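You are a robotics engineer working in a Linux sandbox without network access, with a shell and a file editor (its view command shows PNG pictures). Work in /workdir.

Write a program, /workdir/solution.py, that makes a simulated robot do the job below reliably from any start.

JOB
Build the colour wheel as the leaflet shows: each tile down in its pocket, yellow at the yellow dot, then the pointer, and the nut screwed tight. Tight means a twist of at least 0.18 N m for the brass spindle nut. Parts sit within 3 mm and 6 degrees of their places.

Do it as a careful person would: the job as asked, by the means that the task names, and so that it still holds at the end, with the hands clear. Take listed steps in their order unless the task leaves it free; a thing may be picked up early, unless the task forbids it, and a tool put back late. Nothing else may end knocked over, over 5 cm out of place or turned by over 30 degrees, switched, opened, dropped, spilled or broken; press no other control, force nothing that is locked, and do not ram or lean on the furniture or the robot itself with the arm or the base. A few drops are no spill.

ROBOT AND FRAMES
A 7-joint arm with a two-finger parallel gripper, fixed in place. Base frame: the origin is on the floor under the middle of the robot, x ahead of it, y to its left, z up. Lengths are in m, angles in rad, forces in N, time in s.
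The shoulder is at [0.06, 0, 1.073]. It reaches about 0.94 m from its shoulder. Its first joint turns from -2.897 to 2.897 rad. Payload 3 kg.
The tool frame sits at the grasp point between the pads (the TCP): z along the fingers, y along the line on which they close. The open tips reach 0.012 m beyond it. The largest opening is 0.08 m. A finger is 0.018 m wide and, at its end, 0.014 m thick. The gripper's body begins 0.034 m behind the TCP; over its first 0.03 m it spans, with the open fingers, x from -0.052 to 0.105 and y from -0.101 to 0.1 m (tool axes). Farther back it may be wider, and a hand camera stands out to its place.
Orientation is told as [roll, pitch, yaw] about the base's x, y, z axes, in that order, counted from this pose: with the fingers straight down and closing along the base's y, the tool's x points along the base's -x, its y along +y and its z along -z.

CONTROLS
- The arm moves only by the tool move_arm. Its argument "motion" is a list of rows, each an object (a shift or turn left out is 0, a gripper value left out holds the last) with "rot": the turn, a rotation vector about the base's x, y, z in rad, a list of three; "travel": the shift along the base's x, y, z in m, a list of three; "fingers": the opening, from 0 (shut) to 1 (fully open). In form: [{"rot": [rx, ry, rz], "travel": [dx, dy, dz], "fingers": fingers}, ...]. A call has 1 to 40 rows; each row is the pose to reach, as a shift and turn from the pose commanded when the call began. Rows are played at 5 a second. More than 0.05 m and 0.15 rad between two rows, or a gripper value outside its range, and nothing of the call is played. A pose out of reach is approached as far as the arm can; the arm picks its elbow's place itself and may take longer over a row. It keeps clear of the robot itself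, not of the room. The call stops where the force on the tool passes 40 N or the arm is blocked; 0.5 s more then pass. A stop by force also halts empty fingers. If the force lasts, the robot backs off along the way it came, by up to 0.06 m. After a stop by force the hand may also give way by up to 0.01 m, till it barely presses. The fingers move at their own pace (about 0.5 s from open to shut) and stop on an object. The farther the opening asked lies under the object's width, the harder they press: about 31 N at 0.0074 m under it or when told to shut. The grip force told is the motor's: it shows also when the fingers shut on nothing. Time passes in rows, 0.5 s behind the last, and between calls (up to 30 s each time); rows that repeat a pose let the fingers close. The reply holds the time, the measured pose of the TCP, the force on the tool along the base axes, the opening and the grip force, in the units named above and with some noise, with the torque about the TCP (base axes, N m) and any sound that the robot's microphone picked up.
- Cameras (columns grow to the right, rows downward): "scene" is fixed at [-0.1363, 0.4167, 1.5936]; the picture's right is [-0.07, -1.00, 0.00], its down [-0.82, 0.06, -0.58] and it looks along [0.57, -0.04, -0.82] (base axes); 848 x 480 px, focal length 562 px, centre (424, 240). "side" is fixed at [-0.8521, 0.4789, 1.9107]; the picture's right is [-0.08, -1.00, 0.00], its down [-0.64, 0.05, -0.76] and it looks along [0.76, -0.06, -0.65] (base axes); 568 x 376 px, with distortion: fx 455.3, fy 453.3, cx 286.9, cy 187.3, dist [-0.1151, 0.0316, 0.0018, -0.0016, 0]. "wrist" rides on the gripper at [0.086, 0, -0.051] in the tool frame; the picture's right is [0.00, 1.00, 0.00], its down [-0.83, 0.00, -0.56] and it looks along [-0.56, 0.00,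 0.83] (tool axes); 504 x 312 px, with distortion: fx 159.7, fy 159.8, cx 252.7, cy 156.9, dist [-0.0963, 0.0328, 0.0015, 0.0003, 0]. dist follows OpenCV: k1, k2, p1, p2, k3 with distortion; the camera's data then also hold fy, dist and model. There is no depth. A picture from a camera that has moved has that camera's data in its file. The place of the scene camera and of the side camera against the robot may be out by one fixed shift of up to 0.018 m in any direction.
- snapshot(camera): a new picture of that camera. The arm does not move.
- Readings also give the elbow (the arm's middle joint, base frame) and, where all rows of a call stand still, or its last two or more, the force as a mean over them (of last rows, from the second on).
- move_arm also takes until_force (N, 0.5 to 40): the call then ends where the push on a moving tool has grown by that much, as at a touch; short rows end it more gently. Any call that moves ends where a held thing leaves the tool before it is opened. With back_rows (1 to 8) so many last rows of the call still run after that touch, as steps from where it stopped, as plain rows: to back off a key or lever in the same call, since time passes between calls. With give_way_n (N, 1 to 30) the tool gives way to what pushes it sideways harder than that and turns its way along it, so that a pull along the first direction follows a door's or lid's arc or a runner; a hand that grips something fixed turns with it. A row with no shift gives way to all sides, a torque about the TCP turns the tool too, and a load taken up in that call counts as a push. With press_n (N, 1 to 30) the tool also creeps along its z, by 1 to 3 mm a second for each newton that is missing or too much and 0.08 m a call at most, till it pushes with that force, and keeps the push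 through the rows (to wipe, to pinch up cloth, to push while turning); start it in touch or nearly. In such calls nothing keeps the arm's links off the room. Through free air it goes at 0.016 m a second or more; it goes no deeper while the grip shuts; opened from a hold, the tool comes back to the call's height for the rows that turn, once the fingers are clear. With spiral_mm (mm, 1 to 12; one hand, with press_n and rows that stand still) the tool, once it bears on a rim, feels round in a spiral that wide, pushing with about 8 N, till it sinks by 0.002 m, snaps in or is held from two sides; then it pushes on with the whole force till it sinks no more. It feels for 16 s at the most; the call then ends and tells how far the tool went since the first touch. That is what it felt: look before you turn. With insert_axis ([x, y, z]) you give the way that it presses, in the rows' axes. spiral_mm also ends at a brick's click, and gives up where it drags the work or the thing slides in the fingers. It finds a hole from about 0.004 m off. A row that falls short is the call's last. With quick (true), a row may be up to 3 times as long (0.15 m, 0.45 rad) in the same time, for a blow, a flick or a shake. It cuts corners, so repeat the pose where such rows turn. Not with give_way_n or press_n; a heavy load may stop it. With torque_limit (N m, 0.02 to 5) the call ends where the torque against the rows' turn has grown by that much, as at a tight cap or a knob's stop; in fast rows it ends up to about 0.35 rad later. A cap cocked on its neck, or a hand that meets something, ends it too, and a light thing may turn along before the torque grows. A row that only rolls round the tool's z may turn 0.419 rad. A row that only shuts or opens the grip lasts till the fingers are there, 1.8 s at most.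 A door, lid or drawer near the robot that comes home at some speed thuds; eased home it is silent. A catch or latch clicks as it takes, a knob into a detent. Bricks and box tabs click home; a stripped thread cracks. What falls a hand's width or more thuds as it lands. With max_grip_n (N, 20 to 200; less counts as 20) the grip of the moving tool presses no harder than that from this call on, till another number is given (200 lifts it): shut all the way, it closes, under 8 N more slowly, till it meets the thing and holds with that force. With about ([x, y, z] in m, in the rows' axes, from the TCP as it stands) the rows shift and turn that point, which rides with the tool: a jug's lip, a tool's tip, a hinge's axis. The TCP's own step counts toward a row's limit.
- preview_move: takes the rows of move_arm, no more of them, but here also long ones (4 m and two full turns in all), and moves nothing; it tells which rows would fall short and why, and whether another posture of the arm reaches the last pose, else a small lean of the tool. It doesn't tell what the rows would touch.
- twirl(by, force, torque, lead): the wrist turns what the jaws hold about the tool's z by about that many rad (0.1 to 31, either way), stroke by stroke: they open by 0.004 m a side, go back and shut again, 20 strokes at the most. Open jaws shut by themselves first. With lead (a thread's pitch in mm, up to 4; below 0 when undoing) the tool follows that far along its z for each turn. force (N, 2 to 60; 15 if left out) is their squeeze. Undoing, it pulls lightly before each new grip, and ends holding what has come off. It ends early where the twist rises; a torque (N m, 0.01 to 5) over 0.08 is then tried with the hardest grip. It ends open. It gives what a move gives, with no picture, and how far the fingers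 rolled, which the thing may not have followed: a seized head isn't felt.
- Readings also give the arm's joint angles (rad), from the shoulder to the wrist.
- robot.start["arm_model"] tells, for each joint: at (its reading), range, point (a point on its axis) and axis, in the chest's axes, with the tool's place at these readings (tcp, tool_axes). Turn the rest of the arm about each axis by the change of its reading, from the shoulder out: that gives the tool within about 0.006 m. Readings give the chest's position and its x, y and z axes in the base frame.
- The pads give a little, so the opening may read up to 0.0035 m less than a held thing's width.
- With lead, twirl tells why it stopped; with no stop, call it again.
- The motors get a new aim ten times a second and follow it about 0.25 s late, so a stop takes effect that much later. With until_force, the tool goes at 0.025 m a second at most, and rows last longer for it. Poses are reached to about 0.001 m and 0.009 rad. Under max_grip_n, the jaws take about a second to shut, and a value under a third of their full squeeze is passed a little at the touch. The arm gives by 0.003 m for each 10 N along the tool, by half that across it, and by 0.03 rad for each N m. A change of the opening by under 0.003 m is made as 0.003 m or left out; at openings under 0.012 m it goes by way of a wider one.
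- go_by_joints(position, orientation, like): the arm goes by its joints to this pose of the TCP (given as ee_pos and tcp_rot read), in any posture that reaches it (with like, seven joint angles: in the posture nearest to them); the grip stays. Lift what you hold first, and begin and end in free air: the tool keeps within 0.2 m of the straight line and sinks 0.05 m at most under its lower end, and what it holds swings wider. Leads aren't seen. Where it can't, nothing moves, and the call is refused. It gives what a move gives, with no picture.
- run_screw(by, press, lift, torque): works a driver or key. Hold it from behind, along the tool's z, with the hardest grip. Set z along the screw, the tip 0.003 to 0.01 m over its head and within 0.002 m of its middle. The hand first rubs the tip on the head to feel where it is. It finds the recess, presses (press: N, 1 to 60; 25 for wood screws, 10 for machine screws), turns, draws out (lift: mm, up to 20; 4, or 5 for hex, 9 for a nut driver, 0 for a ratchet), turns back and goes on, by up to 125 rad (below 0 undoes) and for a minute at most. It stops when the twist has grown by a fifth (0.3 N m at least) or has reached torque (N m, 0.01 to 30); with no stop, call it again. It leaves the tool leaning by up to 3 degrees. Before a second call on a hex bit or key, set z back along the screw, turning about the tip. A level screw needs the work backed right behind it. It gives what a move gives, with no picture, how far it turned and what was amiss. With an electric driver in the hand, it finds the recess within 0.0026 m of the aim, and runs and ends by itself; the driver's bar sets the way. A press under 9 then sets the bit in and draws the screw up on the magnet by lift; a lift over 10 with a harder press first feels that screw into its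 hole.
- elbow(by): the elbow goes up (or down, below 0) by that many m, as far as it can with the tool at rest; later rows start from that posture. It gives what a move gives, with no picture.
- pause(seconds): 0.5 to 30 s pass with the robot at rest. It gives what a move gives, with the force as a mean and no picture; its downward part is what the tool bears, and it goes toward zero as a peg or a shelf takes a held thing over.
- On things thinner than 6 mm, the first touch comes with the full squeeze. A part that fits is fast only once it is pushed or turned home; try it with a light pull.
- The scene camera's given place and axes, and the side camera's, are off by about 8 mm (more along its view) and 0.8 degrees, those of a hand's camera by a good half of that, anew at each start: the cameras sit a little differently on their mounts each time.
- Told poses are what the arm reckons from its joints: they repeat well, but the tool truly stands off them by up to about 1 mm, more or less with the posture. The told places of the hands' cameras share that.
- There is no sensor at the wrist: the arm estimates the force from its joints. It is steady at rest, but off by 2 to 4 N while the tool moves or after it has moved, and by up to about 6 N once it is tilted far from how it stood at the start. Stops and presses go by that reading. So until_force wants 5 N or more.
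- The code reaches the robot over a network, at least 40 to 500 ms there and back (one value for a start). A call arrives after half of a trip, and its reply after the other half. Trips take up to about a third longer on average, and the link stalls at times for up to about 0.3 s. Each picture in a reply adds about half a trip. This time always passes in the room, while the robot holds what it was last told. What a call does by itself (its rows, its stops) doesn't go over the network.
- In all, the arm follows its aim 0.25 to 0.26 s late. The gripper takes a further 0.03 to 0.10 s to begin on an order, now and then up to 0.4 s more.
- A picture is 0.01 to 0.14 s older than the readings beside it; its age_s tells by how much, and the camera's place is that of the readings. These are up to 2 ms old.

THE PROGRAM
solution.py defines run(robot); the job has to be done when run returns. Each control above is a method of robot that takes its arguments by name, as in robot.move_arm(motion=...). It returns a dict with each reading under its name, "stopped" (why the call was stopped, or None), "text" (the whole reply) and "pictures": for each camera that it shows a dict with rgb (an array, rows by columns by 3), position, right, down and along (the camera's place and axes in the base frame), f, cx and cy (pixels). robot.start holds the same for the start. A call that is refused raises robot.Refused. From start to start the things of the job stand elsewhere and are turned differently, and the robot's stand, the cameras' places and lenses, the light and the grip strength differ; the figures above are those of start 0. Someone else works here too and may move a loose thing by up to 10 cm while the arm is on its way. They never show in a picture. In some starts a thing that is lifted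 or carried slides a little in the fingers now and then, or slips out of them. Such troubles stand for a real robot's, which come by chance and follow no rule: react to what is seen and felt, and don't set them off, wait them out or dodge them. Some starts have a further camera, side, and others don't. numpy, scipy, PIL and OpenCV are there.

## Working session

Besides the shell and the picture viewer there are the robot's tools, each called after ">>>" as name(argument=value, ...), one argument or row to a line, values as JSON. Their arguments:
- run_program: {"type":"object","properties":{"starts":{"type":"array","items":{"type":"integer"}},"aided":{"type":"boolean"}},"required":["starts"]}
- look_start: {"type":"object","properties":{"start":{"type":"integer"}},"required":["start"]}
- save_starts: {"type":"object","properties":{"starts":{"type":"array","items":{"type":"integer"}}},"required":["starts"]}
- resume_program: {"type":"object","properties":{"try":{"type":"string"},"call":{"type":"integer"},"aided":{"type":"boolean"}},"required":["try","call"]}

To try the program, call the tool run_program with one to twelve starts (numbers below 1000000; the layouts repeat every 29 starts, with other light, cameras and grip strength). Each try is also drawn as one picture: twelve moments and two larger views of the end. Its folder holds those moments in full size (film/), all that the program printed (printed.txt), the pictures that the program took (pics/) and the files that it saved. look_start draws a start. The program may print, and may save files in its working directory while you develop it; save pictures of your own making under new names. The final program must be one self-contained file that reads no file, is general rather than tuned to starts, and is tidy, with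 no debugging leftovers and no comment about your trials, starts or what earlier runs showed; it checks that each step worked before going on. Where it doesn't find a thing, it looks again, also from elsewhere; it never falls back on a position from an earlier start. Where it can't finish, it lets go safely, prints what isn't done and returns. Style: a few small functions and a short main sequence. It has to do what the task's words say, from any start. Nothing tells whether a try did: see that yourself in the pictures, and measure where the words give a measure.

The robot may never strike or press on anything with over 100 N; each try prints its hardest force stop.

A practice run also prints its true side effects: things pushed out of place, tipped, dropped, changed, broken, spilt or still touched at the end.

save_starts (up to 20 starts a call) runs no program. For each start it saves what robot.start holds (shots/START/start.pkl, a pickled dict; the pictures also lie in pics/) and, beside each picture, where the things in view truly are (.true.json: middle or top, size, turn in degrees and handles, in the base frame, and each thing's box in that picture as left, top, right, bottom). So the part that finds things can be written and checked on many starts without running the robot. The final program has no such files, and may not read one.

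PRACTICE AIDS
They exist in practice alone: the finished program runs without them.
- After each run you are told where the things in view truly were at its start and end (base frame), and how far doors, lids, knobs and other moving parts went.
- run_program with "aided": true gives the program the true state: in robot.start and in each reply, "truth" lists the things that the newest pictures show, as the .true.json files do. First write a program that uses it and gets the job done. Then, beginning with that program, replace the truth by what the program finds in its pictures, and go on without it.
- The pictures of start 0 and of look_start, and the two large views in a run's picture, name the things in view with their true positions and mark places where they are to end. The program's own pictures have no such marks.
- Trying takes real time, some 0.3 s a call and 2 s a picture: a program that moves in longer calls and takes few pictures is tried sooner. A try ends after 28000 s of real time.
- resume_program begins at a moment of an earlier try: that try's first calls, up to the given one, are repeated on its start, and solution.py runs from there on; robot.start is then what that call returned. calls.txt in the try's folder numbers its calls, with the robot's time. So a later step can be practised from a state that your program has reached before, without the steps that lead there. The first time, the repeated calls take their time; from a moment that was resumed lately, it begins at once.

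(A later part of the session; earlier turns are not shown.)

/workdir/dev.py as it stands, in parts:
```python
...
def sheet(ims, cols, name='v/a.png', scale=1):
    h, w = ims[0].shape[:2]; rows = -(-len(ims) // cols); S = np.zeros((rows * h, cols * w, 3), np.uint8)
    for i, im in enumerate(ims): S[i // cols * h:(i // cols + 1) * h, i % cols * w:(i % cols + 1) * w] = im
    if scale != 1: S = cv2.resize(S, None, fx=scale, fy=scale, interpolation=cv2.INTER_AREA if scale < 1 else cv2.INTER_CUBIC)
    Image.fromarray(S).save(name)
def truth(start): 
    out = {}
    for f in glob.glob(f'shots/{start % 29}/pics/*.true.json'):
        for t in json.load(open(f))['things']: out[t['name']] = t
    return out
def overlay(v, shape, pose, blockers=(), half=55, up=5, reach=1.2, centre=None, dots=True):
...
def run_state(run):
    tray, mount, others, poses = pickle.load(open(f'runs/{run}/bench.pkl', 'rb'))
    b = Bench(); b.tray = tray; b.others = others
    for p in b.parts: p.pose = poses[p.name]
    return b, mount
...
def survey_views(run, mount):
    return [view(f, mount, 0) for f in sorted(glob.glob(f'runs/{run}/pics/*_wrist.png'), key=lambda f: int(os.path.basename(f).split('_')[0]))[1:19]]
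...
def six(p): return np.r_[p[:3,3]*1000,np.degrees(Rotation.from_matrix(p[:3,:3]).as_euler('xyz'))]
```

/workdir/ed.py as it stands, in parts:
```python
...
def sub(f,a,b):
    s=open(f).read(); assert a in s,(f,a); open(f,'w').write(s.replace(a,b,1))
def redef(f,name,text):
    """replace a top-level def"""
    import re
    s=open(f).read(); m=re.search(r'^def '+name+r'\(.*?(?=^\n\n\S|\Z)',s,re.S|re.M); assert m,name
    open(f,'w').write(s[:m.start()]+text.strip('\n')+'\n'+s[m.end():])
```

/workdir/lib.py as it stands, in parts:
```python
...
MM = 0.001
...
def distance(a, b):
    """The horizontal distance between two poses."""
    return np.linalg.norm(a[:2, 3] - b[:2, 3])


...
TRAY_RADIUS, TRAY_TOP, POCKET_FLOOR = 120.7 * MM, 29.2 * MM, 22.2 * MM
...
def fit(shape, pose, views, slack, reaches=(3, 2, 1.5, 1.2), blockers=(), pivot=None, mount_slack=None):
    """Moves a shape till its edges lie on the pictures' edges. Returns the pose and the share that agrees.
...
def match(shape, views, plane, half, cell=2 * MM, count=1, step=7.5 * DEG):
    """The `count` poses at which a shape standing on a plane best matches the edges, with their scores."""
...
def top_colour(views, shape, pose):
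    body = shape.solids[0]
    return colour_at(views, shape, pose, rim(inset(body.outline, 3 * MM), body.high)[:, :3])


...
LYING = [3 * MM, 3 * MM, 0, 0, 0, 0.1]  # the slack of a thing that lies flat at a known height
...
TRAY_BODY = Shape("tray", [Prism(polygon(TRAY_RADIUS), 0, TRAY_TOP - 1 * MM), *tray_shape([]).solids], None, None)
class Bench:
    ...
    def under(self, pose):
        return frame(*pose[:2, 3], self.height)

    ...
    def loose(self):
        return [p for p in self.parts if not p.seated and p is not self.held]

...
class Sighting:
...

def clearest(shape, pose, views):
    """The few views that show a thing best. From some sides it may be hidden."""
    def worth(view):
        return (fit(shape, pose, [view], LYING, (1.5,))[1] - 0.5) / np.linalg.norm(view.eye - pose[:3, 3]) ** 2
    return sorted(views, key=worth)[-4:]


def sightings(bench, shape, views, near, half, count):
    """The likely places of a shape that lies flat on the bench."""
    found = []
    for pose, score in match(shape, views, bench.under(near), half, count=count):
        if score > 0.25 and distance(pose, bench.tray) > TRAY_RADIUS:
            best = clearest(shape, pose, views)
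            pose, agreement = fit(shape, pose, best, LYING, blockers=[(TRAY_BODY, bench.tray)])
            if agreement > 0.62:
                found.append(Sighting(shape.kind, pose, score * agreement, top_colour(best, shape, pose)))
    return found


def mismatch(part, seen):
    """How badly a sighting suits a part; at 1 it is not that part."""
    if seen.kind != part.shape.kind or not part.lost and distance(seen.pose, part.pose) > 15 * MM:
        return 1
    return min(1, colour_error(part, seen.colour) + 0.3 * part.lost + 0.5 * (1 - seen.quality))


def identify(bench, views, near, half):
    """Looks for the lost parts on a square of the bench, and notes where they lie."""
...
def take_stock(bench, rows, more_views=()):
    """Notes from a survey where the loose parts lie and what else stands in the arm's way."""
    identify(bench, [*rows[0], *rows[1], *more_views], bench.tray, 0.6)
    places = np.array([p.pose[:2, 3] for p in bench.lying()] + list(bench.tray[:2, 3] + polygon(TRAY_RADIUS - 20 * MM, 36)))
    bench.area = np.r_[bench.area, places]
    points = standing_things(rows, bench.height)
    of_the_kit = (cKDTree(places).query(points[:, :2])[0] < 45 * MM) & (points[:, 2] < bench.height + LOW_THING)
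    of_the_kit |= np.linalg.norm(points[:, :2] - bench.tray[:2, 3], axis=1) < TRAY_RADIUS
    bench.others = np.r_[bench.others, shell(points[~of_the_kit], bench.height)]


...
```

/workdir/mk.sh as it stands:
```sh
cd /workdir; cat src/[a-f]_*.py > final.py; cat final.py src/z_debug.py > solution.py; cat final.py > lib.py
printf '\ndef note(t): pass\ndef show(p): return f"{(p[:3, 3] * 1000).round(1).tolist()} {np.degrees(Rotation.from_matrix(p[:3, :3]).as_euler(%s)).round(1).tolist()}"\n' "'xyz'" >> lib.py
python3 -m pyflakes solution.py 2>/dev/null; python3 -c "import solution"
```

```bash
cd /workdir && cat src/f_work.py src/z_debug.py sm.sh lg.sh
```

```text
# ---------------------------------------------------------------- handling the parts

IN_HAND = [1.5 * MM, 0.6 * MM, 1.5 * MM, 0.001, 0.02, 0.08]  # the slack of a held part, in the tool frame
SEATED = [0.6 * MM, 0.6 * MM, 2 * MM, 0.04, 0.04, 0.03]
NUT_TORQUE, TIGHT = 0.31, 0.25  # N m: the twist that is aimed at, and the least reading that counts as tight
MAX_ATTEMPTS = 16


def is_home(bench, part, pose):
    miss, corners = inverse(bench.tray @ part.seat) @ pose, part.shape.corners()
    turn = wrap(heading(miss), 2 * np.pi / part.shape.symmetry)
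    return (np.linalg.norm(miss[:3, 3]) < 2.3 * MM and (apply(miss, corners) - corners)[:, 2].max() < 3 * MM
            and (abs(turn) < 4 * DEG or part.shape.kind == "nut"))


def seen_home(bench, part, views):
    """Whether the pictures show a part down in its seat."""
    seat = bench.tray @ part.seat
    blockers = bench.blockers(seat, part) + [(TRAY_BODY, bench.tray)]
    pose, agreement = fit(part.shape, seat, views, SEATED, blockers=blockers)
    return (agreement > 0.6 and is_home(bench, part, pose)
            and (part.shape.kind not in POCKETS or colour_error(part, top_colour(views, part.shape, pose)) < 1))


def search(arm, bench, part):
    """Looks for a lost part: closely round its last place, then over the whole bench."""
    if part.pose is not None:
        views = look_around(arm, bench, part.pose[:, 3])
        if distance(part.pose, bench.tray) < TRAY_RADIUS:
            track_tray(bench, views)
            if part.shape.kind != "nut" and seen_home(bench, part, views):
                return bench.seat(part)
        identify(bench, views, part.pose, 0.14)
        if part.lost and (pose := find_askew(bench, part, views)) is not None:
            part.pose, part.lost = pose, False
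    if part.lost:
        aside = (part.attempts % 3 - 1) * 0.15 * unit(np.cross(UP, bench.tray[:3, 3] - SHOULDER))
        take_stock(bench, survey(arm, bench, bench.tray[:3, 3] + aside))
    if part.lost:
        raise Trouble(f"the {part.name} was not found")


def confirm_place(arm, bench, part):
    """Measures the part under the hand again, since someone may have moved it."""
    expected, view = part.pose, arm.look()
    pose, agreement = fit(part.shape, expected, [view], LYING, (4, 3, 2, 1.5, 1.2))
    part.lost = agreement < 0.75
    if part.lost:
        identify(bench, [view], expected, 0.14)
    if part.lost and agreement < 0.5:
        raise Trouble(f"the {part.name} is no longer where it was")
    if part.pose is expected:
        part.pose, part.lost = pose, False
    turn = wrap(heading(part.pose) - heading(expected), 2 * np.pi / part.shape.symmetry)
    part.pose = part.pose @ frame(yaw=heading(expected) + turn - heading(part.pose))
    if distance(part.pose, expected) > 5 * MM or abs(turn) > 10 * DEG and part.shape.kind != "nut":
        raise Trouble(f"the {part.name} has moved")


def pick(arm, bench, part, grasp):
    shape = part.shape
    travel(arm, bench, raised(stance_of(part.pose @ grasp.tool(shape)), PICK_HOVER), grasp.opening(shape))
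    if bench.lies_flat(part):
        confirm_place(arm, bench, part)
    near, stance = (stance_of(part.pose @ frame(z=z) @ grasp.tool(shape), arm.aim[5]) for z in (30 * MM, 0))
    arm.go(near)
    part.lost = True
    part.tried.append(grasp.yaw)
    if arm.move(stance, until_force=TOUCH) and np.linalg.norm((arm.stance - stance)[:3]) > 3 * MM:
        raise Trouble(f"the hand met something on its way down to the {part.name}")
    arm.grip(0)
    if not -2 * MM < arm.opening - shape.grip_width < 6 * MM:
        raise Trouble(f"the fingers shut to {arm.opening / MM:.1f} mm, which is not the {part.name}")
    bench.held, bench.grip, part.lost = part, inverse(arm.tool) @ part.pose, False
    bench.grip[1, 3] = bench.jaws_middle
    bench.grip_is_sure = bench.lies_flat(part) and grasp.pitch == 0 and arm.opening < shape.grip_width + 1.2 * MM
    arm.go(raised(arm.aim, PICK_HOVER), step=0.02)


def measure_grip(arm, bench, view):
    """Measures how the held part sits in the fingers, since it may have slid."""
    part, blockers = bench.held, [(TRAY_BODY, bench.tray)]
    fits = [fit(part.shape, arm.tool @ bench.grip, [view], IN_HAND, reaches, blockers, arm.tool)
            for reaches in ((2, 1.5, 1.2), (5, 3, 2, 1.5, 1.2))]
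    pose, agreement = fits[int(fits[1][1] > fits[0][1] + 0.05)]
    if agreement < 0.5:
        bench.grip_is_sure = False
        return
    bench.grip = inverse(arm.tool) @ pose
    if bench.grip_is_sure:
        bench.jaws_middle += 0.3 * (bench.grip[1, 3] - bench.jaws_middle)


def let_go(arm, bench):
    part, bench.held = bench.held, None
    part.pose, part.lost = arm.tool @ bench.grip, True
    arm.grip(arm.opening + RELEASE_GAP)
    arm.go(raised(arm.aim, PLACE_HOVER), step=0.02)


def put_down(arm, bench):
    """Lays the held part on a free spot of the bench, from where it can be taken afresh."""
    part = bench.held
    pose = free_spot(bench, part, bench.grip, arm.tool)
    stance = stance_of(pose @ inverse(bench.grip))
    travel(arm, bench, raised(stance, PICK_HOVER))
    arm.go(raised(stance, 35 * MM), step=0.02)
    arm.move(raised(stance, -3 * MM), step=3 * MM, until_force=TOUCH)
    if arm.stance[2] > stance[2] + 10 * MM:
        bench.others = np.r_[bench.others, [pose[:3, 3]]]
        raise Trouble(f"the spot for the {part.name} is not free")
    let_go(arm, bench)
    part.pose, part.lost = pose, False


def bring_to_seat(arm, bench):
    """Holds the part over its seat and returns the stance at which it would be home."""
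    part = bench.held
    travel(arm, bench, raised(stance_of(bench.tray @ part.seat @ inverse(bench.grip)), PLACE_HOVER))
    view = arm.look()
    measure_grip(arm, bench, view)
    track_tray(bench, [view], [(part.shape, arm.tool @ bench.grip)])
    if not fits_to_seat(bench):
        raise Trouble(f"the {part.name} has shifted in the fingers")
    stance = stance_of(bench.tray @ part.seat @ inverse(bench.grip), arm.aim[5])
    arm.go(raised(stance, PLACE_HOVER - 3 * MM))
    return stance


def ease_in(arm, stance, mouth):
    """Lowers the held part into a fit that begins `mouth` above the stance, feeling for it where it catches."""
    arm.go(raised(stance, mouth + 4 * MM), step=0.02)
    stages = [(height, 1.2 * MM) for height in np.arange(mouth - 3 * MM, 1 * MM, -4 * MM)] + [(-1 * MM, 3.5 * MM)]
    for height, allowed in stages:
        arm.move(raised(stance, height), step=2 * MM)
        if arm.stance[2] - arm.aim[2] > allowed:
            arm.play([arm.aim] * 5, press_n=8, spiral_mm=3)
            return


def insert(arm, bench):
    """Sets the held tile into its pocket, or the pointer onto the spindle."""
    part = bench.held
    mouth = TRAY_TOP - POCKET_FLOOR if part.shape.kind in POCKETS else SPINDLE_TOP - SPINDLE_SHOULDER
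    ease_in(arm, bring_to_seat(arm, bench), mouth)
    let_go(arm, bench)
    views = [arm.look()]
    track_tray(bench, views)
    if not seen_home(bench, part, views):
        raise Trouble(f"the {part.name} does not seem to sit right")
    bench.seat(part)


def twist(arm):
    """Takes hold of the nut, tries to turn it on and returns the torque with which it resists."""
    loose = arm.opening
    arm.grip(0)
    before = arm.reading["torque"][2]
    stopped = arm.play(arm.aim - np.outer(np.arange(1, 21), 0.01 * np.eye(6)[5]), torque_limit=NUT_TORQUE)
    torque = NUT_TORQUE if stopped and "torque" in stopped else arm.reading["torque"][2] - before
    arm.grip(loose)
    return torque


def unscrew(arm, bench, nut, stance):
    """Takes a nut that has not gone home off the spindle again."""
    travel(arm, bench, raised(stance, PLACE_HOVER), nut.shape.grip_width + 16 * MM)
    arm.move(stance, until_force=TOUCH)
    if any(arm.twirl(-25) for _ in range(4)) and abs(arm.opening - nut.shape.grip_width) < 3 * MM:
        bench.held, bench.grip_is_sure, nut.lost = nut, False, False


def screw_on(arm, bench):
    """Sets the held nut on the spindle and turns it till it is tight."""
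    nut, stance = bench.held, bring_to_seat(arm, bench)
    ease_in(arm, raised(stance, THREAD_LENGTH), SPINDLE_TOP - nut.seat[2, 3] - THREAD_LENGTH)
    for _ in range(6):
        arm.twirl(25, torque=NUT_TORQUE)
        if tight := twist(arm) > TIGHT:
            break
    stance = arm.aim
    let_go(arm, bench)
    views = look_around(arm, bench, bench.tray[:, 3])
    track_tray(bench, views)
    if not (tight and seen_home(bench, nut, views)):
        unscrew(arm, bench, nut, stance)
        raise Trouble("the nut has not gone home")
    bench.seat(nut)


def advance(arm, bench, part):
    """Takes a part one stage further toward its seat, from wherever it is."""
    if part.lost:
        return search(arm, bench, part)
    if bench.held is None:
        grasp = bench.lies_flat(part) and direct_grasp(bench, part, part.pose)
        pick(arm, bench, part, grasp or any_grasp(bench, part))
    if not fits_to_seat(bench):
        put_down(arm, bench)
    elif part.shape.kind == "nut":
        screw_on(arm, bench)
    else:
        insert(arm, bench)


def recover(arm, bench):
    """Gets the hand clear after a stage that failed."""
    if bench.held is not None and arm.opening < bench.held.shape.grip_width - 3 * MM:
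        bench.held.pose, bench.held.lost, bench.held = bench.under(arm.tool @ bench.grip), True, None
    if arm.aim[2] < bench.height + 0.12:
        if bench.held is None and arm.reading["finger_force"] > 5:
            arm.grip(arm.opening + RELEASE_GAP)
        arm.move(raised(arm.aim, bench.height + 0.125 - arm.aim[2]), step=0.02)


def next_part(bench):
    """The handiest part of the first step that is not finished, or None."""
    left = [p for p in bench.parts if not p.seated]
    return min(left, default=None, key=lambda p: (p is not bench.held, p.step, p.pose is None,
                                                  not p.lost, p.attempts // 4, p.pose is None or radius(p.pose[:, 3])))


def inspect(arm, bench):
    """Looks the wheel over and marks what is not home after all."""
    views = look_around(arm, bench, bench.tray[:, 3])
    track_tray(bench, views)
    for part in bench.parts:
        if part.seated and not seen_home(bench, part, views):
            print(f"the {part.name} does not seem to sit right")
            part.seated, part.lost = False, True


def build(arm, bench, last_step):
    """Seats the parts up to a step of the leaflet."""
    while (part := next_part(bench)) and part.step <= last_step:
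        if part.attempts >= MAX_ATTEMPTS:
            raise Trouble(f"the {part.name} could not be put in its place")
        part.attempts += 1
        try:
            advance(arm, bench, part)
        except Trouble as trouble:
            print(f"{trouble}; trying again")
            recover(arm, bench)


def withdraw(arm, bench):
    """Lays down what is still held and takes the hand clear."""
    try:
        if bench.held is not None:
            put_down(arm, bench)
        arm.go(raised(arm.aim, max(0, bench.height + 0.2 - arm.aim[2])))
    except Trouble as trouble:
        print(trouble)


def run(robot):
    arm, bench = Arm(robot), Bench()
    try:
        explore(arm, bench)
        build(arm, bench, LAST_TILES)
        inspect(arm, bench)
        build(arm, bench, LAST_STEP)
    except Trouble as trouble:
        print(f"Stopping: {trouble}")
    withdraw(arm, bench)
    left = [part.name for part in bench.parts if not part.seated]
    print("Not done: " + ", ".join(left) if left else "The colour wheel is built and the nut is tight.")


# ---- development instrumentation
import time as _time, pickle as _pickle, traceback as _tb
_log = None
_state = {}
def note(text):
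    global _log
    if _log is None: _log = open("log.txt", "w")
    print(text, file=_log, flush=True)
def show(pose):
    return f"{(pose[:3, 3] * 1000).round(1).tolist()} {np.degrees(Rotation.from_matrix(pose[:3, :3]).as_euler('xyz')).round(1).tolist()}"
def _wrap(name, after):
    f = globals()[name]
    def g(*a, **k):
        t = _time.process_time(); r = f(*a, **k); after(r, _time.process_time() - t, *a, **k); return r
    globals()[name] = g
_run = run
class _Spy:
    def __init__(self, robot): self._r, self.n = robot, 0
    def __getattr__(self, name):
        f = getattr(self._r, name)
        if not callable(f) or isinstance(f, type): return f
        def g(**k):
            self.n += 1; r = f(**k)
            extra = {a: b for a, b in r.items() if a not in ('stopped','text','time','ee_pos','tcp_rot','force','torque','width','finger_force','joint angles','elbow','chest position','chest axes','pictures','mean force','taken') and not a.startswith('joints allow')}
            if 'spiral_mm' in k: note(f"SPIRAL {r['stopped']}")
            if name == 'snapshot': note(f"#{self.n} snap {k['camera']}")
            else: note(f"#{self.n} {name} {len(k.get('motion', []))} {({a: b for a, b in k.items() if a != 'motion'}) or ''} t={r['time']} p={r['ee_pos']} r={r['tcp_rot']} F={r['force']} Tz={r['torque'][2]} w={r['width']} q={np.round(r['joint angles'], 2).tolist()} {'STOP ' + r['stopped'] if r['stopped'] else ''} {extra or ''}")
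            return r
        return g
def run(robot):
    t = _time.time(); spy = _Spy(robot); last = {}
    def fitted(r, dt, shape, pose, views, *a, **k):
        last['fit'] = r
        if len(views) < 5 and not last.get('quiet'): note(f"  fit {shape.kind} ag={r[1]:.2f} d={show(inverse(pose) @ r[0])}")
    _wrap("fit", fitted)
    _wrap("direct_grasp", lambda r, dt, bench, part, pose: note(f"PLAN {part.name} {show(pose)} {r and (round(r.yaw / DEG), r.shift)} {dt:.1f}s"))
    _wrap("any_grasp", lambda r, dt, bench, part: note(f"FETCH {part.name} r={radius(part.pose[:, 3]):.3f} {round(r.yaw / DEG), round(r.pitch / DEG), r.shift} {dt:.1f}s"))
    _wrap("free_spot", lambda r, dt, *a: note(f"SPOT {show(r)} {dt:.1f}s"))
    def quiet(name):
        f = globals()[name]
        def g(*a, **k):
            last['quiet'] = True
            try: return f(*a, **k)
            finally: last['quiet'] = False
        globals()[name] = g
    quiet("sightings"); quiet("find_askew")
    _wrap("sightings", lambda r, dt, bench, shape, *a: r and note(f"  seen {shape.kind} {dt:.1f}s " + "; ".join(f"{(s.pose[:2, 3] * 1000).round().astype(int).tolist()} q={s.quality:.2f} h{s.colour[0]:.0f} s{s.colour[1]:.2f}" for s in r)))
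    _wrap("find_askew", lambda r, dt, bench, part, views: note(f"ASKEW {part.name} {None if r is None else show(inverse(bench.tray) @ r)} {dt:.0f}s"))
    _wrap("seen_home", lambda r, dt, bench, part, views: note(f"HOME? {part.name} {'Y' if r else 'N'} {last['fit'][1]:.2f} {show(inverse(bench.tray @ part.seat) @ last['fit'][0])}"))
    _grip = measure_grip
    def grip(arm, bench, view):
        before = bench.grip; _grip(arm, bench, view); note(f"GRIP {bench.held.name} {last['fit'][1]:.2f} {show(bench.grip @ inverse(before))}")
    globals()['measure_grip'] = grip
    _wrap("travel", lambda r, dt, *a: dt > 2 and note(f"SLOWROUTE {dt:.0f}s"))
    _wrap("twist", lambda r, dt, arm: note(f"NUT twist {r:.2f} z={arm.stance[2]:.4f}"))
    def saved(r, dt, arm, bench, *a):
        note(f"EXPLORED tray {show(bench.tray)} mount {show(arm.mount)} missing {[p.name for p in bench.parts if p.lost]} {dt:.1f}s")
        _pickle.dump((bench.tray, arm.mount, bench.others, {p.name: p.pose for p in bench.parts}), open("bench.pkl", "wb"))
    _wrap("explore", saved)
    _wrap("pick", lambda r, dt, arm, bench, part, grasp: note(f"PICKED {part.name} {np.degrees([grasp.yaw, grasp.pitch]).round().tolist()} {grasp.shift} w={arm.opening}"))
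    _init = Trouble.__init__
    def init(self, text): _init(self, text); note(f"TROUBLE {text}")
    Trouble.__init__ = init
    if 'inject' in globals(): inject(spy)
    try: _run(spy)
    finally: note(f"END real {_time.time() - t:.0f}s cpu {_time.process_time():.0f}s")
# usage: sm.sh run : one line per pick
grep -E "^(EXPLORED|TROUBLE|END|SPIRAL|HOME|GRIP|PICKED|ASKEW|NUT|SPOT|DRAG)" runs/$1/log.txt | sed -E 's/ tile//; s/stopped in row [0-9]+: //; s/; the commanded pose.*//; s/, / /g; s/^(GRIP|HOME\?|ASKEW) [a-z]+ (kite|triangle|ring)/\1/; s/it sank and bears again or is held from two sides/ok/; s/np.float64//g' | cut -c1-110 | awk '/^PICKED|^EXPL/{printf "\n"} {printf "%s | ", $0}' | cut -c1-${2:-420}
# usage: lg.sh run from to : compact log
sed -n "/^#$2 /,/^#$3 /p" runs/$1/log.txt | sed -e 's/ q=\[[^]]*\]//' -e 's/np.float64//g' -e 's/move_arm/mv/' | cut -c1-${4:-190}
```

```bash
cd /workdir && cat > t48.py <<'E'
from dev import *
run='017_start0'
b,m=run_state(run); b.height=b.tray[2,3]; vs=survey_views(run,m)
T=truth(0); t=T['blue ring tile']; print(t)
part=[p for p in b.parts if p.name=='blue ring tile'][0]; shape=part.shape
c=np.array(t['centre'])
cands=match(shape,vs,b.under(b.tray),0.6,count=13)
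for pose,score in cands:
    if np.linalg.norm(pose[:2,3]-c[:2])<0.03:
        print('cand',six(pose).round(1),score)
        p,a=fit(shape,pose,vs,LYING); print('all',six(p).round(1),a,top_colour(vs,shape,p))
        ims=[]
        for i,v in enumerate(vs):
            q,a=fit(shape,p,[v],LYING,(1.5,)); print(i,round(a,2),round(np.linalg.norm(v.eye-p[:3,3]),2),top_colour([v],shape,p).round(2))
            ims.append(overlay(v,shape,p,half=25,up=4,dots=False))
        sheet(ims,6)
print([round(s,2) for _,s in cands])
E
rm -f v/a.png; python3 t48.py
```

```text
{'name': 'blue ring tile', 'centre': [0.499, 0.744, 0.754], 'size': [0.054, 0.038, 0.028], 'yaw': -132.0, 'tilt': 0, 'foot_top_z': [0.74, 0.768], 'box': [205, 210, 237, 237]}
[np.float32(0.91), np.float32(0.89), np.float32(0.89), np.float32(0.89), np.float32(0.88), np.float32(0.88), np.float32(0.85), np.float32(0.85), np.float32(0.83), np.float32(0.8), np.float32(0.77), np.float32(0.63), np.float32(0.59)]
```

```bash
cd /workdir && sed -i 's/count=13/count=18/' t48.py && rm -f v/a.png; python3 t48.py
```

```text
{'name': 'blue ring tile', 'centre': [0.499, 0.744, 0.754], 'size': [0.054, 0.038, 0.028], 'yaw': -132.0, 'tilt': 0, 'foot_top_z': [0.74, 0.768], 'box': [205, 210, 237, 237]}
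[np.float32(0.91), np.float32(0.89), np.float32(0.89), np.float32(0.89), np.float32(0.88), np.float32(0.88), np.float32(0.85), np.float32(0.85), np.float32(0.83), np.float32(0.8), np.float32(0.77), np.float32(0.63), np.float32(0.59), np.float32(0.57), np.float32(0.57), np.float32(0.57), np.float32(0.57), np.float32(0.56)]
```

```bash
cd /workdir && sed -i 's/count=18/count=30/' t48.py && rm -f v/a.png; python3 t48.py
```

```text
{'name': 'blue ring tile', 'centre': [0.499, 0.744, 0.754], 'size': [0.054, 0.038, 0.028], 'yaw': -132.0, 'tilt': 0, 'foot_top_z': [0.74, 0.768], 'box': [205, 210, 237, 237]}
cand [498.5 744.5 740.9   0.    0.  -37.5] 0.55342185
all [499.3 743.6 740.9   0.    0.  -43. ] 0.5205736863814576 [210.3614502    0.38029775   0.85588235]
0 0.97 0.65 [204.94   0.41   0.85]
1 0.0 0.62 [0. 0. 0.]
2 0.0 0.63 [0. 0. 0.]
3 0.66 0.66 [204.66   0.31   0.93]
4 0.42 0.71 [0. 0. 1.]
5 0.12 0.79 [0. 0. 1.]
6 0.0 0.87 [0. 0. 0.]
7 0.0 0.84 [0. 0. 0.]
8 0.37 0.74 [7.636e+01 5.000e-02 9.600e-01]
9 0.42 0.64 [41.11  0.34  0.62]
10 0.41 0.55 [40.91  0.31  0.56]
11 0.7 0.5 [212.26   0.4    0.92]
12 0.89 0.49 [211.98   0.41   0.86]
13 0.81 0.52 [210.     0.46   0.88]
14 0.0 0.49 [0. 0. 0.]
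15 0.48 0.54 [47.62  0.33  0.75]
16 0.0 0.52 [0. 0. 0.]
17 0.0 0.43 [0. 0. 0.]
[np.float32(0.91), np.float32(0.89), np.float32(0.89), np.float32(0.89), np.float32(0.88), np.float32(0.88), np.float32(0.85), np.float32(0.85), np.float32(0.83), np.float32(0.8), np.float32(0.77), np.float32(0.63), np.float32(0.59), np.float32(0.57), np.float32(0.57), np.float32(0.57), np.float32(0.57), np.float32(0.56), np.float32(0.56), np.float32(0.55), np.float32(0.55), np.float32(0.55), np.float32(0.54), np.float32(0.5), np.float32(0.5), np.float32(0.49), np.float32(0.49), np.float32(0.48), np.float32(0.48), np.float32(0.46)]
```

View /workdir/v/a.png

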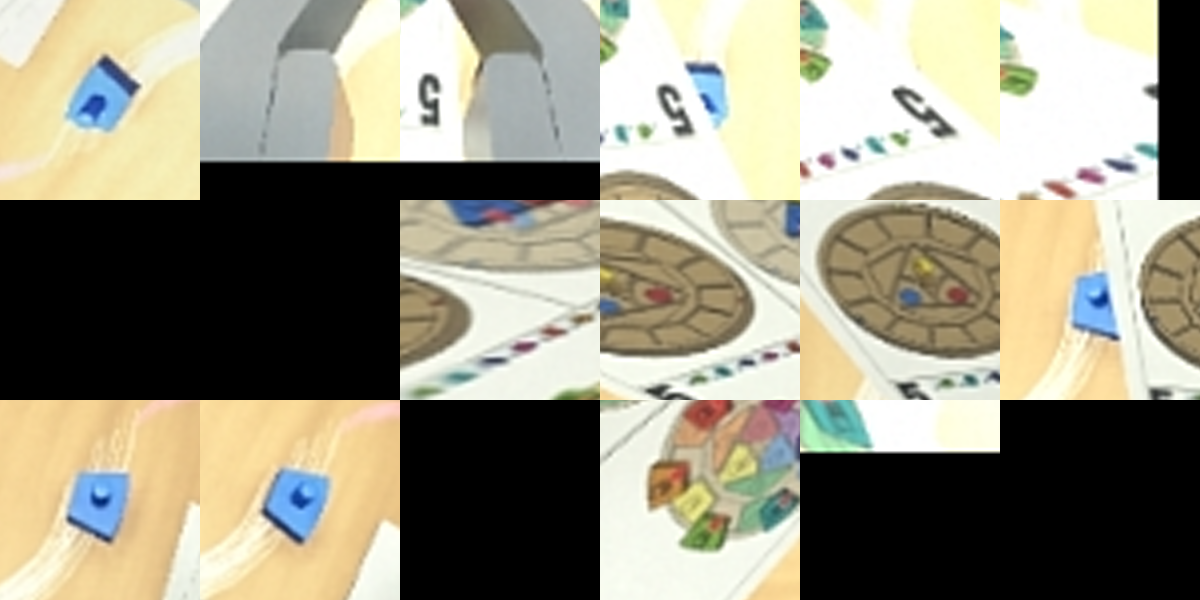

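```bash
cd /workdir && cat ed.py && python3 - <<'E'
from ed import *
s=open(D).read()
i=s.index('def clearest'); j=s.index('def sightings')
open(D,'w').write(s[:i]+s[j:])
redef(D,'sightings','''def sightings(bench, shape, views, near, half, count):
    """The likely places of a shape that lies flat on the bench."""
    found = []
    for pose, score in match(shape, views, bench.under(near), half, count=count):
        if score > 0.25 and distance(pose, bench.tray) > TRAY_RADIUS:
            pose, agreement = fit(shape, pose, views, LYING, blockers=[(TRAY_BODY, bench.tray)])
            if agreement > 0.62:
                found.append(Sighting(shape.kind, pose, score * agreement, top_colour(views, shape, pose)))
    return found
''')
redef(D,'identify','''def identify(bench, sets_of_views, near, half):
    """Looks for the lost parts on a square of the bench, and notes where they lie."""
    parts, found = bench.loose(), []
    for _, (first, *rest) in itertools.groupby(parts, lambda p: p.shape.kind):
        for views in sets_of_views:
            found += sightings(bench, first.shape, views, near, half, len(rest) + 7)
    found = [s for s in found if all(s.quality >= o.quality or distance(s.pose, o.pose) > 25 * MM for o in found)]
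    costs = np.array([[mismatch(part, seen) for seen in found] for part in parts]).reshape(len(parts), -1)
    for i, j in zip(*linear_sum_assignment(costs)):
        if costs[i, j] < 1 and parts[i].lost:
            parts[i].pose, parts[i].lost = found[j].pose, False
''')
sub(D,'''    identify(bench, [*rows[0], *rows[1], *more_views], bench.tray, 0.6)
''','''    identify(bench, [[*rows[0], *rows[1], *more_views]], bench.tray, 0.6)
    if any(part.lost for part in bench.loose()):  # it may be hidden from most sides
        identify(bench, [pair for row in rows for pair in zip(row, row[1:])], bench.tray, 0.6)
''')
sub(F,'identify(bench, views, part.pose, 0.14)','identify(bench, [views], part.pose, 0.14)')
sub(F,'identify(bench, [view], expected, 0.14)','identify(bench, [[view]], expected, 0.14)')
E
sh mk.sh; (python3 t45.py 017_start0 017_start9 > o1.txt 2>&1 &) ; python3 t45.py 017_start26 017_start11 017_start1; cat o1.txt
```

```text
A,B,C,D,P,F,Z=['/workdir/src/'+n+'.py' for n in ('a_geometry','b_vision','c_arm','d_bench','e_plan','f_work','z_debug')]
def sub(f,a,b):
    s=open(f).read(); assert a in s,(f,a); open(f,'w').write(s.replace(a,b,1))
def redef(f,name,text):
    """replace a top-level def"""
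    import re
    s=open(f).read(); m=re.search(r'^def '+name+r'\(.*?(?=^\n\n\S|\Z)',s,re.S|re.M); assert m,name
    open(f,'w').write(s[:m.start()]+text.strip('\n')+'\n'+s[m.end():])
017_start26 34s missing [] off []
    -2:0.81 1:0.68 0:0.74 -1:0.71 7:0.55 -5:0.55 0:0.73 8:0.49 -1:0.68 -0:0.68 4:0.62 -6:0.56 0:0.78 -0:0.77 1:0.74 1:0.50 0:0.73 -2:0.75 0.51 -2:0.79 | false n0.74h1
    red ring ti r=0.887 pitch=45 wind=149 sh=0 room=-6 reach=4 8s
017_start11 42s missing [] off []
    2:0.86 -1:0.74 1:0.75 -1:0.81 -3:0.60 5:0.68 3:0.80 -3:0.62 -3:0.67 4:0.78 0:0.67 -2:0.63 6:0.48 -0:0.71 -2:0.73 -2:0.54 2:0.73 1:0.76 0.57 1:0.77 | false n0.77h359
    red ring ti r=0.882 pitch=40 wind=176 sh=0 room=25 reach=14 3s | amber ring  r=0.872 pitch=50 wind=134 sh=0 room=11 reach=5 3s | pointer r=0.859 pitch=-30 wind=40 sh=0 room=14 reach=4 3s
017_start1 26s missing [] off []
    -2:0.87 2:0.80 -1:0.76 -1:0.83 13:0.65 -5:0.68 -0:0.84 1:0.66 -3:0.66 3:0.81 2:0.67 -5:0.72 4:0.80 1:0.79 0:0.79 3:0.58 -3:0.75 -6:0.84 0.55 1:0.82 | false n0.77h1
    blue ring t r=0.850 pitch=50 wind=131 sh=0 room=8 reach=20 5s | pointer r=0.855 pitch=-30 wind=32 sh=0 room=29 reach=15 4s
017_start0 145s missing [] off []
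    2:0.87 -2:0.76 -3:0.78 3:0.83 3:0.74 1:0.73 5:0.80 -1:0.59 -11:0.84 5:0.78 -2:0.72 2:0.71 9:0.82 3:0.78 -4:0.75 -2:0.63 -1:0.78 0:0.80 0.65 -0:0.86 | false n0.70h2 t0.52h60 t0.50h18 t0.50h134 t0.48h163 t0.50h74 t0.50h60 t0.50h140 t0.49h73 t0.59h60 t0.46h64 t0.51h69 t0.54h78 t0.45h49 t0.59h73 t0.51h141 t0.47h51 t0.47h73 t0.51h13 t0.46h69 t0.46h77 t0.53h70 t0.57h68 t0.52h78 t0.55h60 t0.51h77 t0.51h60 t0.54h76 t0.55h65 t0.51h74 t0.46h73 t0.58h77 t0.50h60 t0.50h71 r0.36h287 p0.37h58 p0.35h73 p0.40h63 p0.34h5 n0.91h2 n0.82h3 n0.46h40 n0.82h3 n0.41h15 n0.39h77 n0.78h4 n0.46h42 n0.79h3 n0.80h2 n0.86h2
    blue ring t r=0.865 pitch=50 wind=133 sh=0 room=-6 reach=10 7s
```

```bash
cd /workdir && python3 - <<'E'
from ed import *
sub(D,'def identify(bench, sets_of_views, near, half):','def identify(bench, sets_of_views, near, half, least_quality=0.0):')
sub(D,'''    found = [s for s in found if all(s.quality >= o.quality or distance(s.pose, o.pose) > 25 * MM for o in found)]
''','''    found = [s for s in found if s.quality > least_quality
             and all(s.quality >= other.quality or distance(s.pose, other.pose) > 25 * MM for other in found)]
''')
sub(D,'zip(row, row[1:])], bench.tray, 0.6)','zip(row, row[1:])], bench.tray, 0.6, 0.6)')
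sub(D,'zip(row, row[1:])], bench.tray, 0.6, 0.6)','zip(row, row[1:])], bench.tray, 0.6, least_quality=0.6)')
E
sh mk.sh; for r in 017_start1 017_start3 017_start9 017_start11 017_start26; do echo $r; grep -E "NUT|twirl" runs/$r/log.txt | sed -e 's/ q=\[[^]]*\]//' | cut -c1-330; done
```

```text
017_start1
#469 twirl 0 {'by': 25, 'lead': 1.25, 'torque': 0.31} t=823.1 p=[0.5456, 0.4038, 0.8308] r=[-0.012, 0.007, -1.674] F=[-0.7, -0.3, 0.2] Tz=-0.07 w=0.0425  {'fingers rolled': 18.675, 'strokes': 7}
NUT twist 0.03 z=0.8309
#473 twirl 0 {'by': 25, 'lead': 1.25, 'torque': 0.31} t=889.7 p=[0.5448, 0.4042, 0.8277] r=[0.002, 0.022, -1.529] F=[-1.3, 0.0, -0.2] Tz=0.01 w=0.0425  {'fingers rolled': 15.359, 'strokes': 6}
NUT twist 0.09 z=0.8276
#477 twirl 0 {'by': 25, 'lead': 1.25, 'torque': 0.31} t=930.2 p=[0.5447, 0.4035, 0.8263] r=[-0.005, -0.014, 1.733] F=[-1.6, -0.8, -0.4] Tz=-0.01 w=0.0429 STOP the twist at the wrist rose to the torque asked for {'fingers rolled': 3.7, 'strokes': 4}
NUT twist 0.31 z=0.8262
017_start3
#430 twirl 0 {'by': 25, 'lead': 1.25, 'torque': 0.31} t=883.6 p=[0.5087, 0.2968, 0.8301] r=[0.007, -0.003, -1.854] F=[-1.3, -0.4, -0.3] Tz=0.06 w=0.0444  {'fingers rolled': 18.85, 'strokes': 7}
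NUT twist -0.12 z=0.8300
#434 twirl 0 {'by': 25, 'lead': 1.25, 'torque': 0.31} t=952.2 p=[0.5086, 0.2963, 0.8266] r=[-0.007, 0.001, -1.887] F=[-0.7, -0.3, -1.1] Tz=-0.01 w=0.0426  {'fingers rolled': 15.533, 'strokes': 6}
NUT twist -0.03 z=0.8265
#438 twirl 0 {'by': 25, 'lead': 1.25, 'torque': 0.31} t=984.9 p=[0.5085, 0.2961, 0.826] r=[-0.002, 0.01, -1.228] F=[-0.4, -1.5, -1.3] Tz=-0.02 w=0.0432 STOP the twist at the wrist rose to the torque asked for {'fingers rolled': 3.334, 'strokes': 3}
NUT twist 0.31 z=0.8260
017_start9
#424 twirl 0 {'by': 25, 'lead': 1.25, 'torque': 0.31} t=782.6 p=[0.4383, 0.3602, 0.8315] r=[-0.014, -0.002, -1.644] F=[0.3, 0.1, -0.1] Tz=0.1 w=0.0454  {'fingers rolled': 19.199, 'strokes': 7}
NUT twist -0.09 z=0.8315
#428 twirl 0 {'by': 25, 'lead': 1.25, 'torque': 0.31} t=853.1 p=[0.4379, 0.3608, 0.8284] r=[-0.012, -0.003, -1.679] F=[0.0, -1.0, -1.1] Tz=0.1 w=0.0454  {'fingers rolled': 15.533, 'strokes': 6}
NUT twist -0.06 z=0.8282
#432 twirl 0 {'by': 25, 'lead': 1.25, 'torque': 0.31} t=923.8 p=[0.4385, 0.3592, 0.8277] r=[-0.007, 0.005, 0.093] F=[-0.1, -1.0, -0.2] Tz=0.05 w=0.0462  {'fingers rolled': 7.156, 'strokes': 7}
NUT twist 0.31 z=0.8277
017_start11
#428 twirl 0 {'by': 25, 'lead': 1.25, 'torque': 0.31} t=790.8 p=[0.6703, 0.0004, 0.8325] r=[-0.004, 0.014, -2.283] F=[-1.8, -0.2, 0.7] Tz=-0.15 w=0.0447  {'fingers rolled': 17.977, 'strokes': 7}
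NUT twist 0.00 z=0.8325
#432 twirl 0 {'by': 25, 'lead': 1.25, 'torque': 0.31} t=866.3 p=[0.6702, 0.0005, 0.8293] r=[0.012, 0.005, -2.321] F=[-1.4, 0.4, -1.4] Tz=0.07 w=0.0425  {'fingers rolled': 18.675, 'strokes': 7}
NUT twist -0.15 z=0.8293
#436 twirl 0 {'by': 25, 'lead': 1.25, 'torque': 0.31} t=895.2 p=[0.6698, 0.0004, 0.8288] r=[-0.004, -0.009, 0.634] F=[-0.8, 0.4, -0.6] Tz=-0.11 w=0.0431 STOP the twist at the wrist rose to the torque asked for {'fingers rolled': 0.803, 'strokes': 2}
NUT twist 0.31 z=0.8288
017_start26
#409 twirl 0 {'by': 25, 'lead': 1.25, 'torque': 0.31} t=726.6 p=[0.621, 0.0015, 0.8291] r=[-0.012, -0.003, -2.456] F=[0.7, 0.6, -2.0] Tz=-0.12 w=0.0458  {'fingers rolled': 18.151, 'strokes': 7}
NUT twist -0.13 z=0.8288
#413 twirl 0 {'by': 25, 'lead': 1.25, 'torque': 0.31} t=794.4 p=[0.6195, 0.0008, 0.8252] r=[-0.002, 0.007, -2.314] F=[-0.1, -0.3, -2.8] Tz=-0.12 w=0.0455  {'fingers rolled': 15.359, 'strokes': 6}
NUT twist -0.08 z=0.8249
#417 twirl 0 {'by': 25, 'lead': 1.25, 'torque': 0.31} t=836.6 p=[0.6194, 0.0002, 0.8238] r=[-0.002, -0.012, 0.075] F=[-0.9, 0.0, -0.6] Tz=-0.12 w=0.0458 STOP the twist at the wrist rose to the torque asked for {'fingers rolled': 4.171, 'strokes': 4}
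NUT twist 0.31 z=0.8238
```

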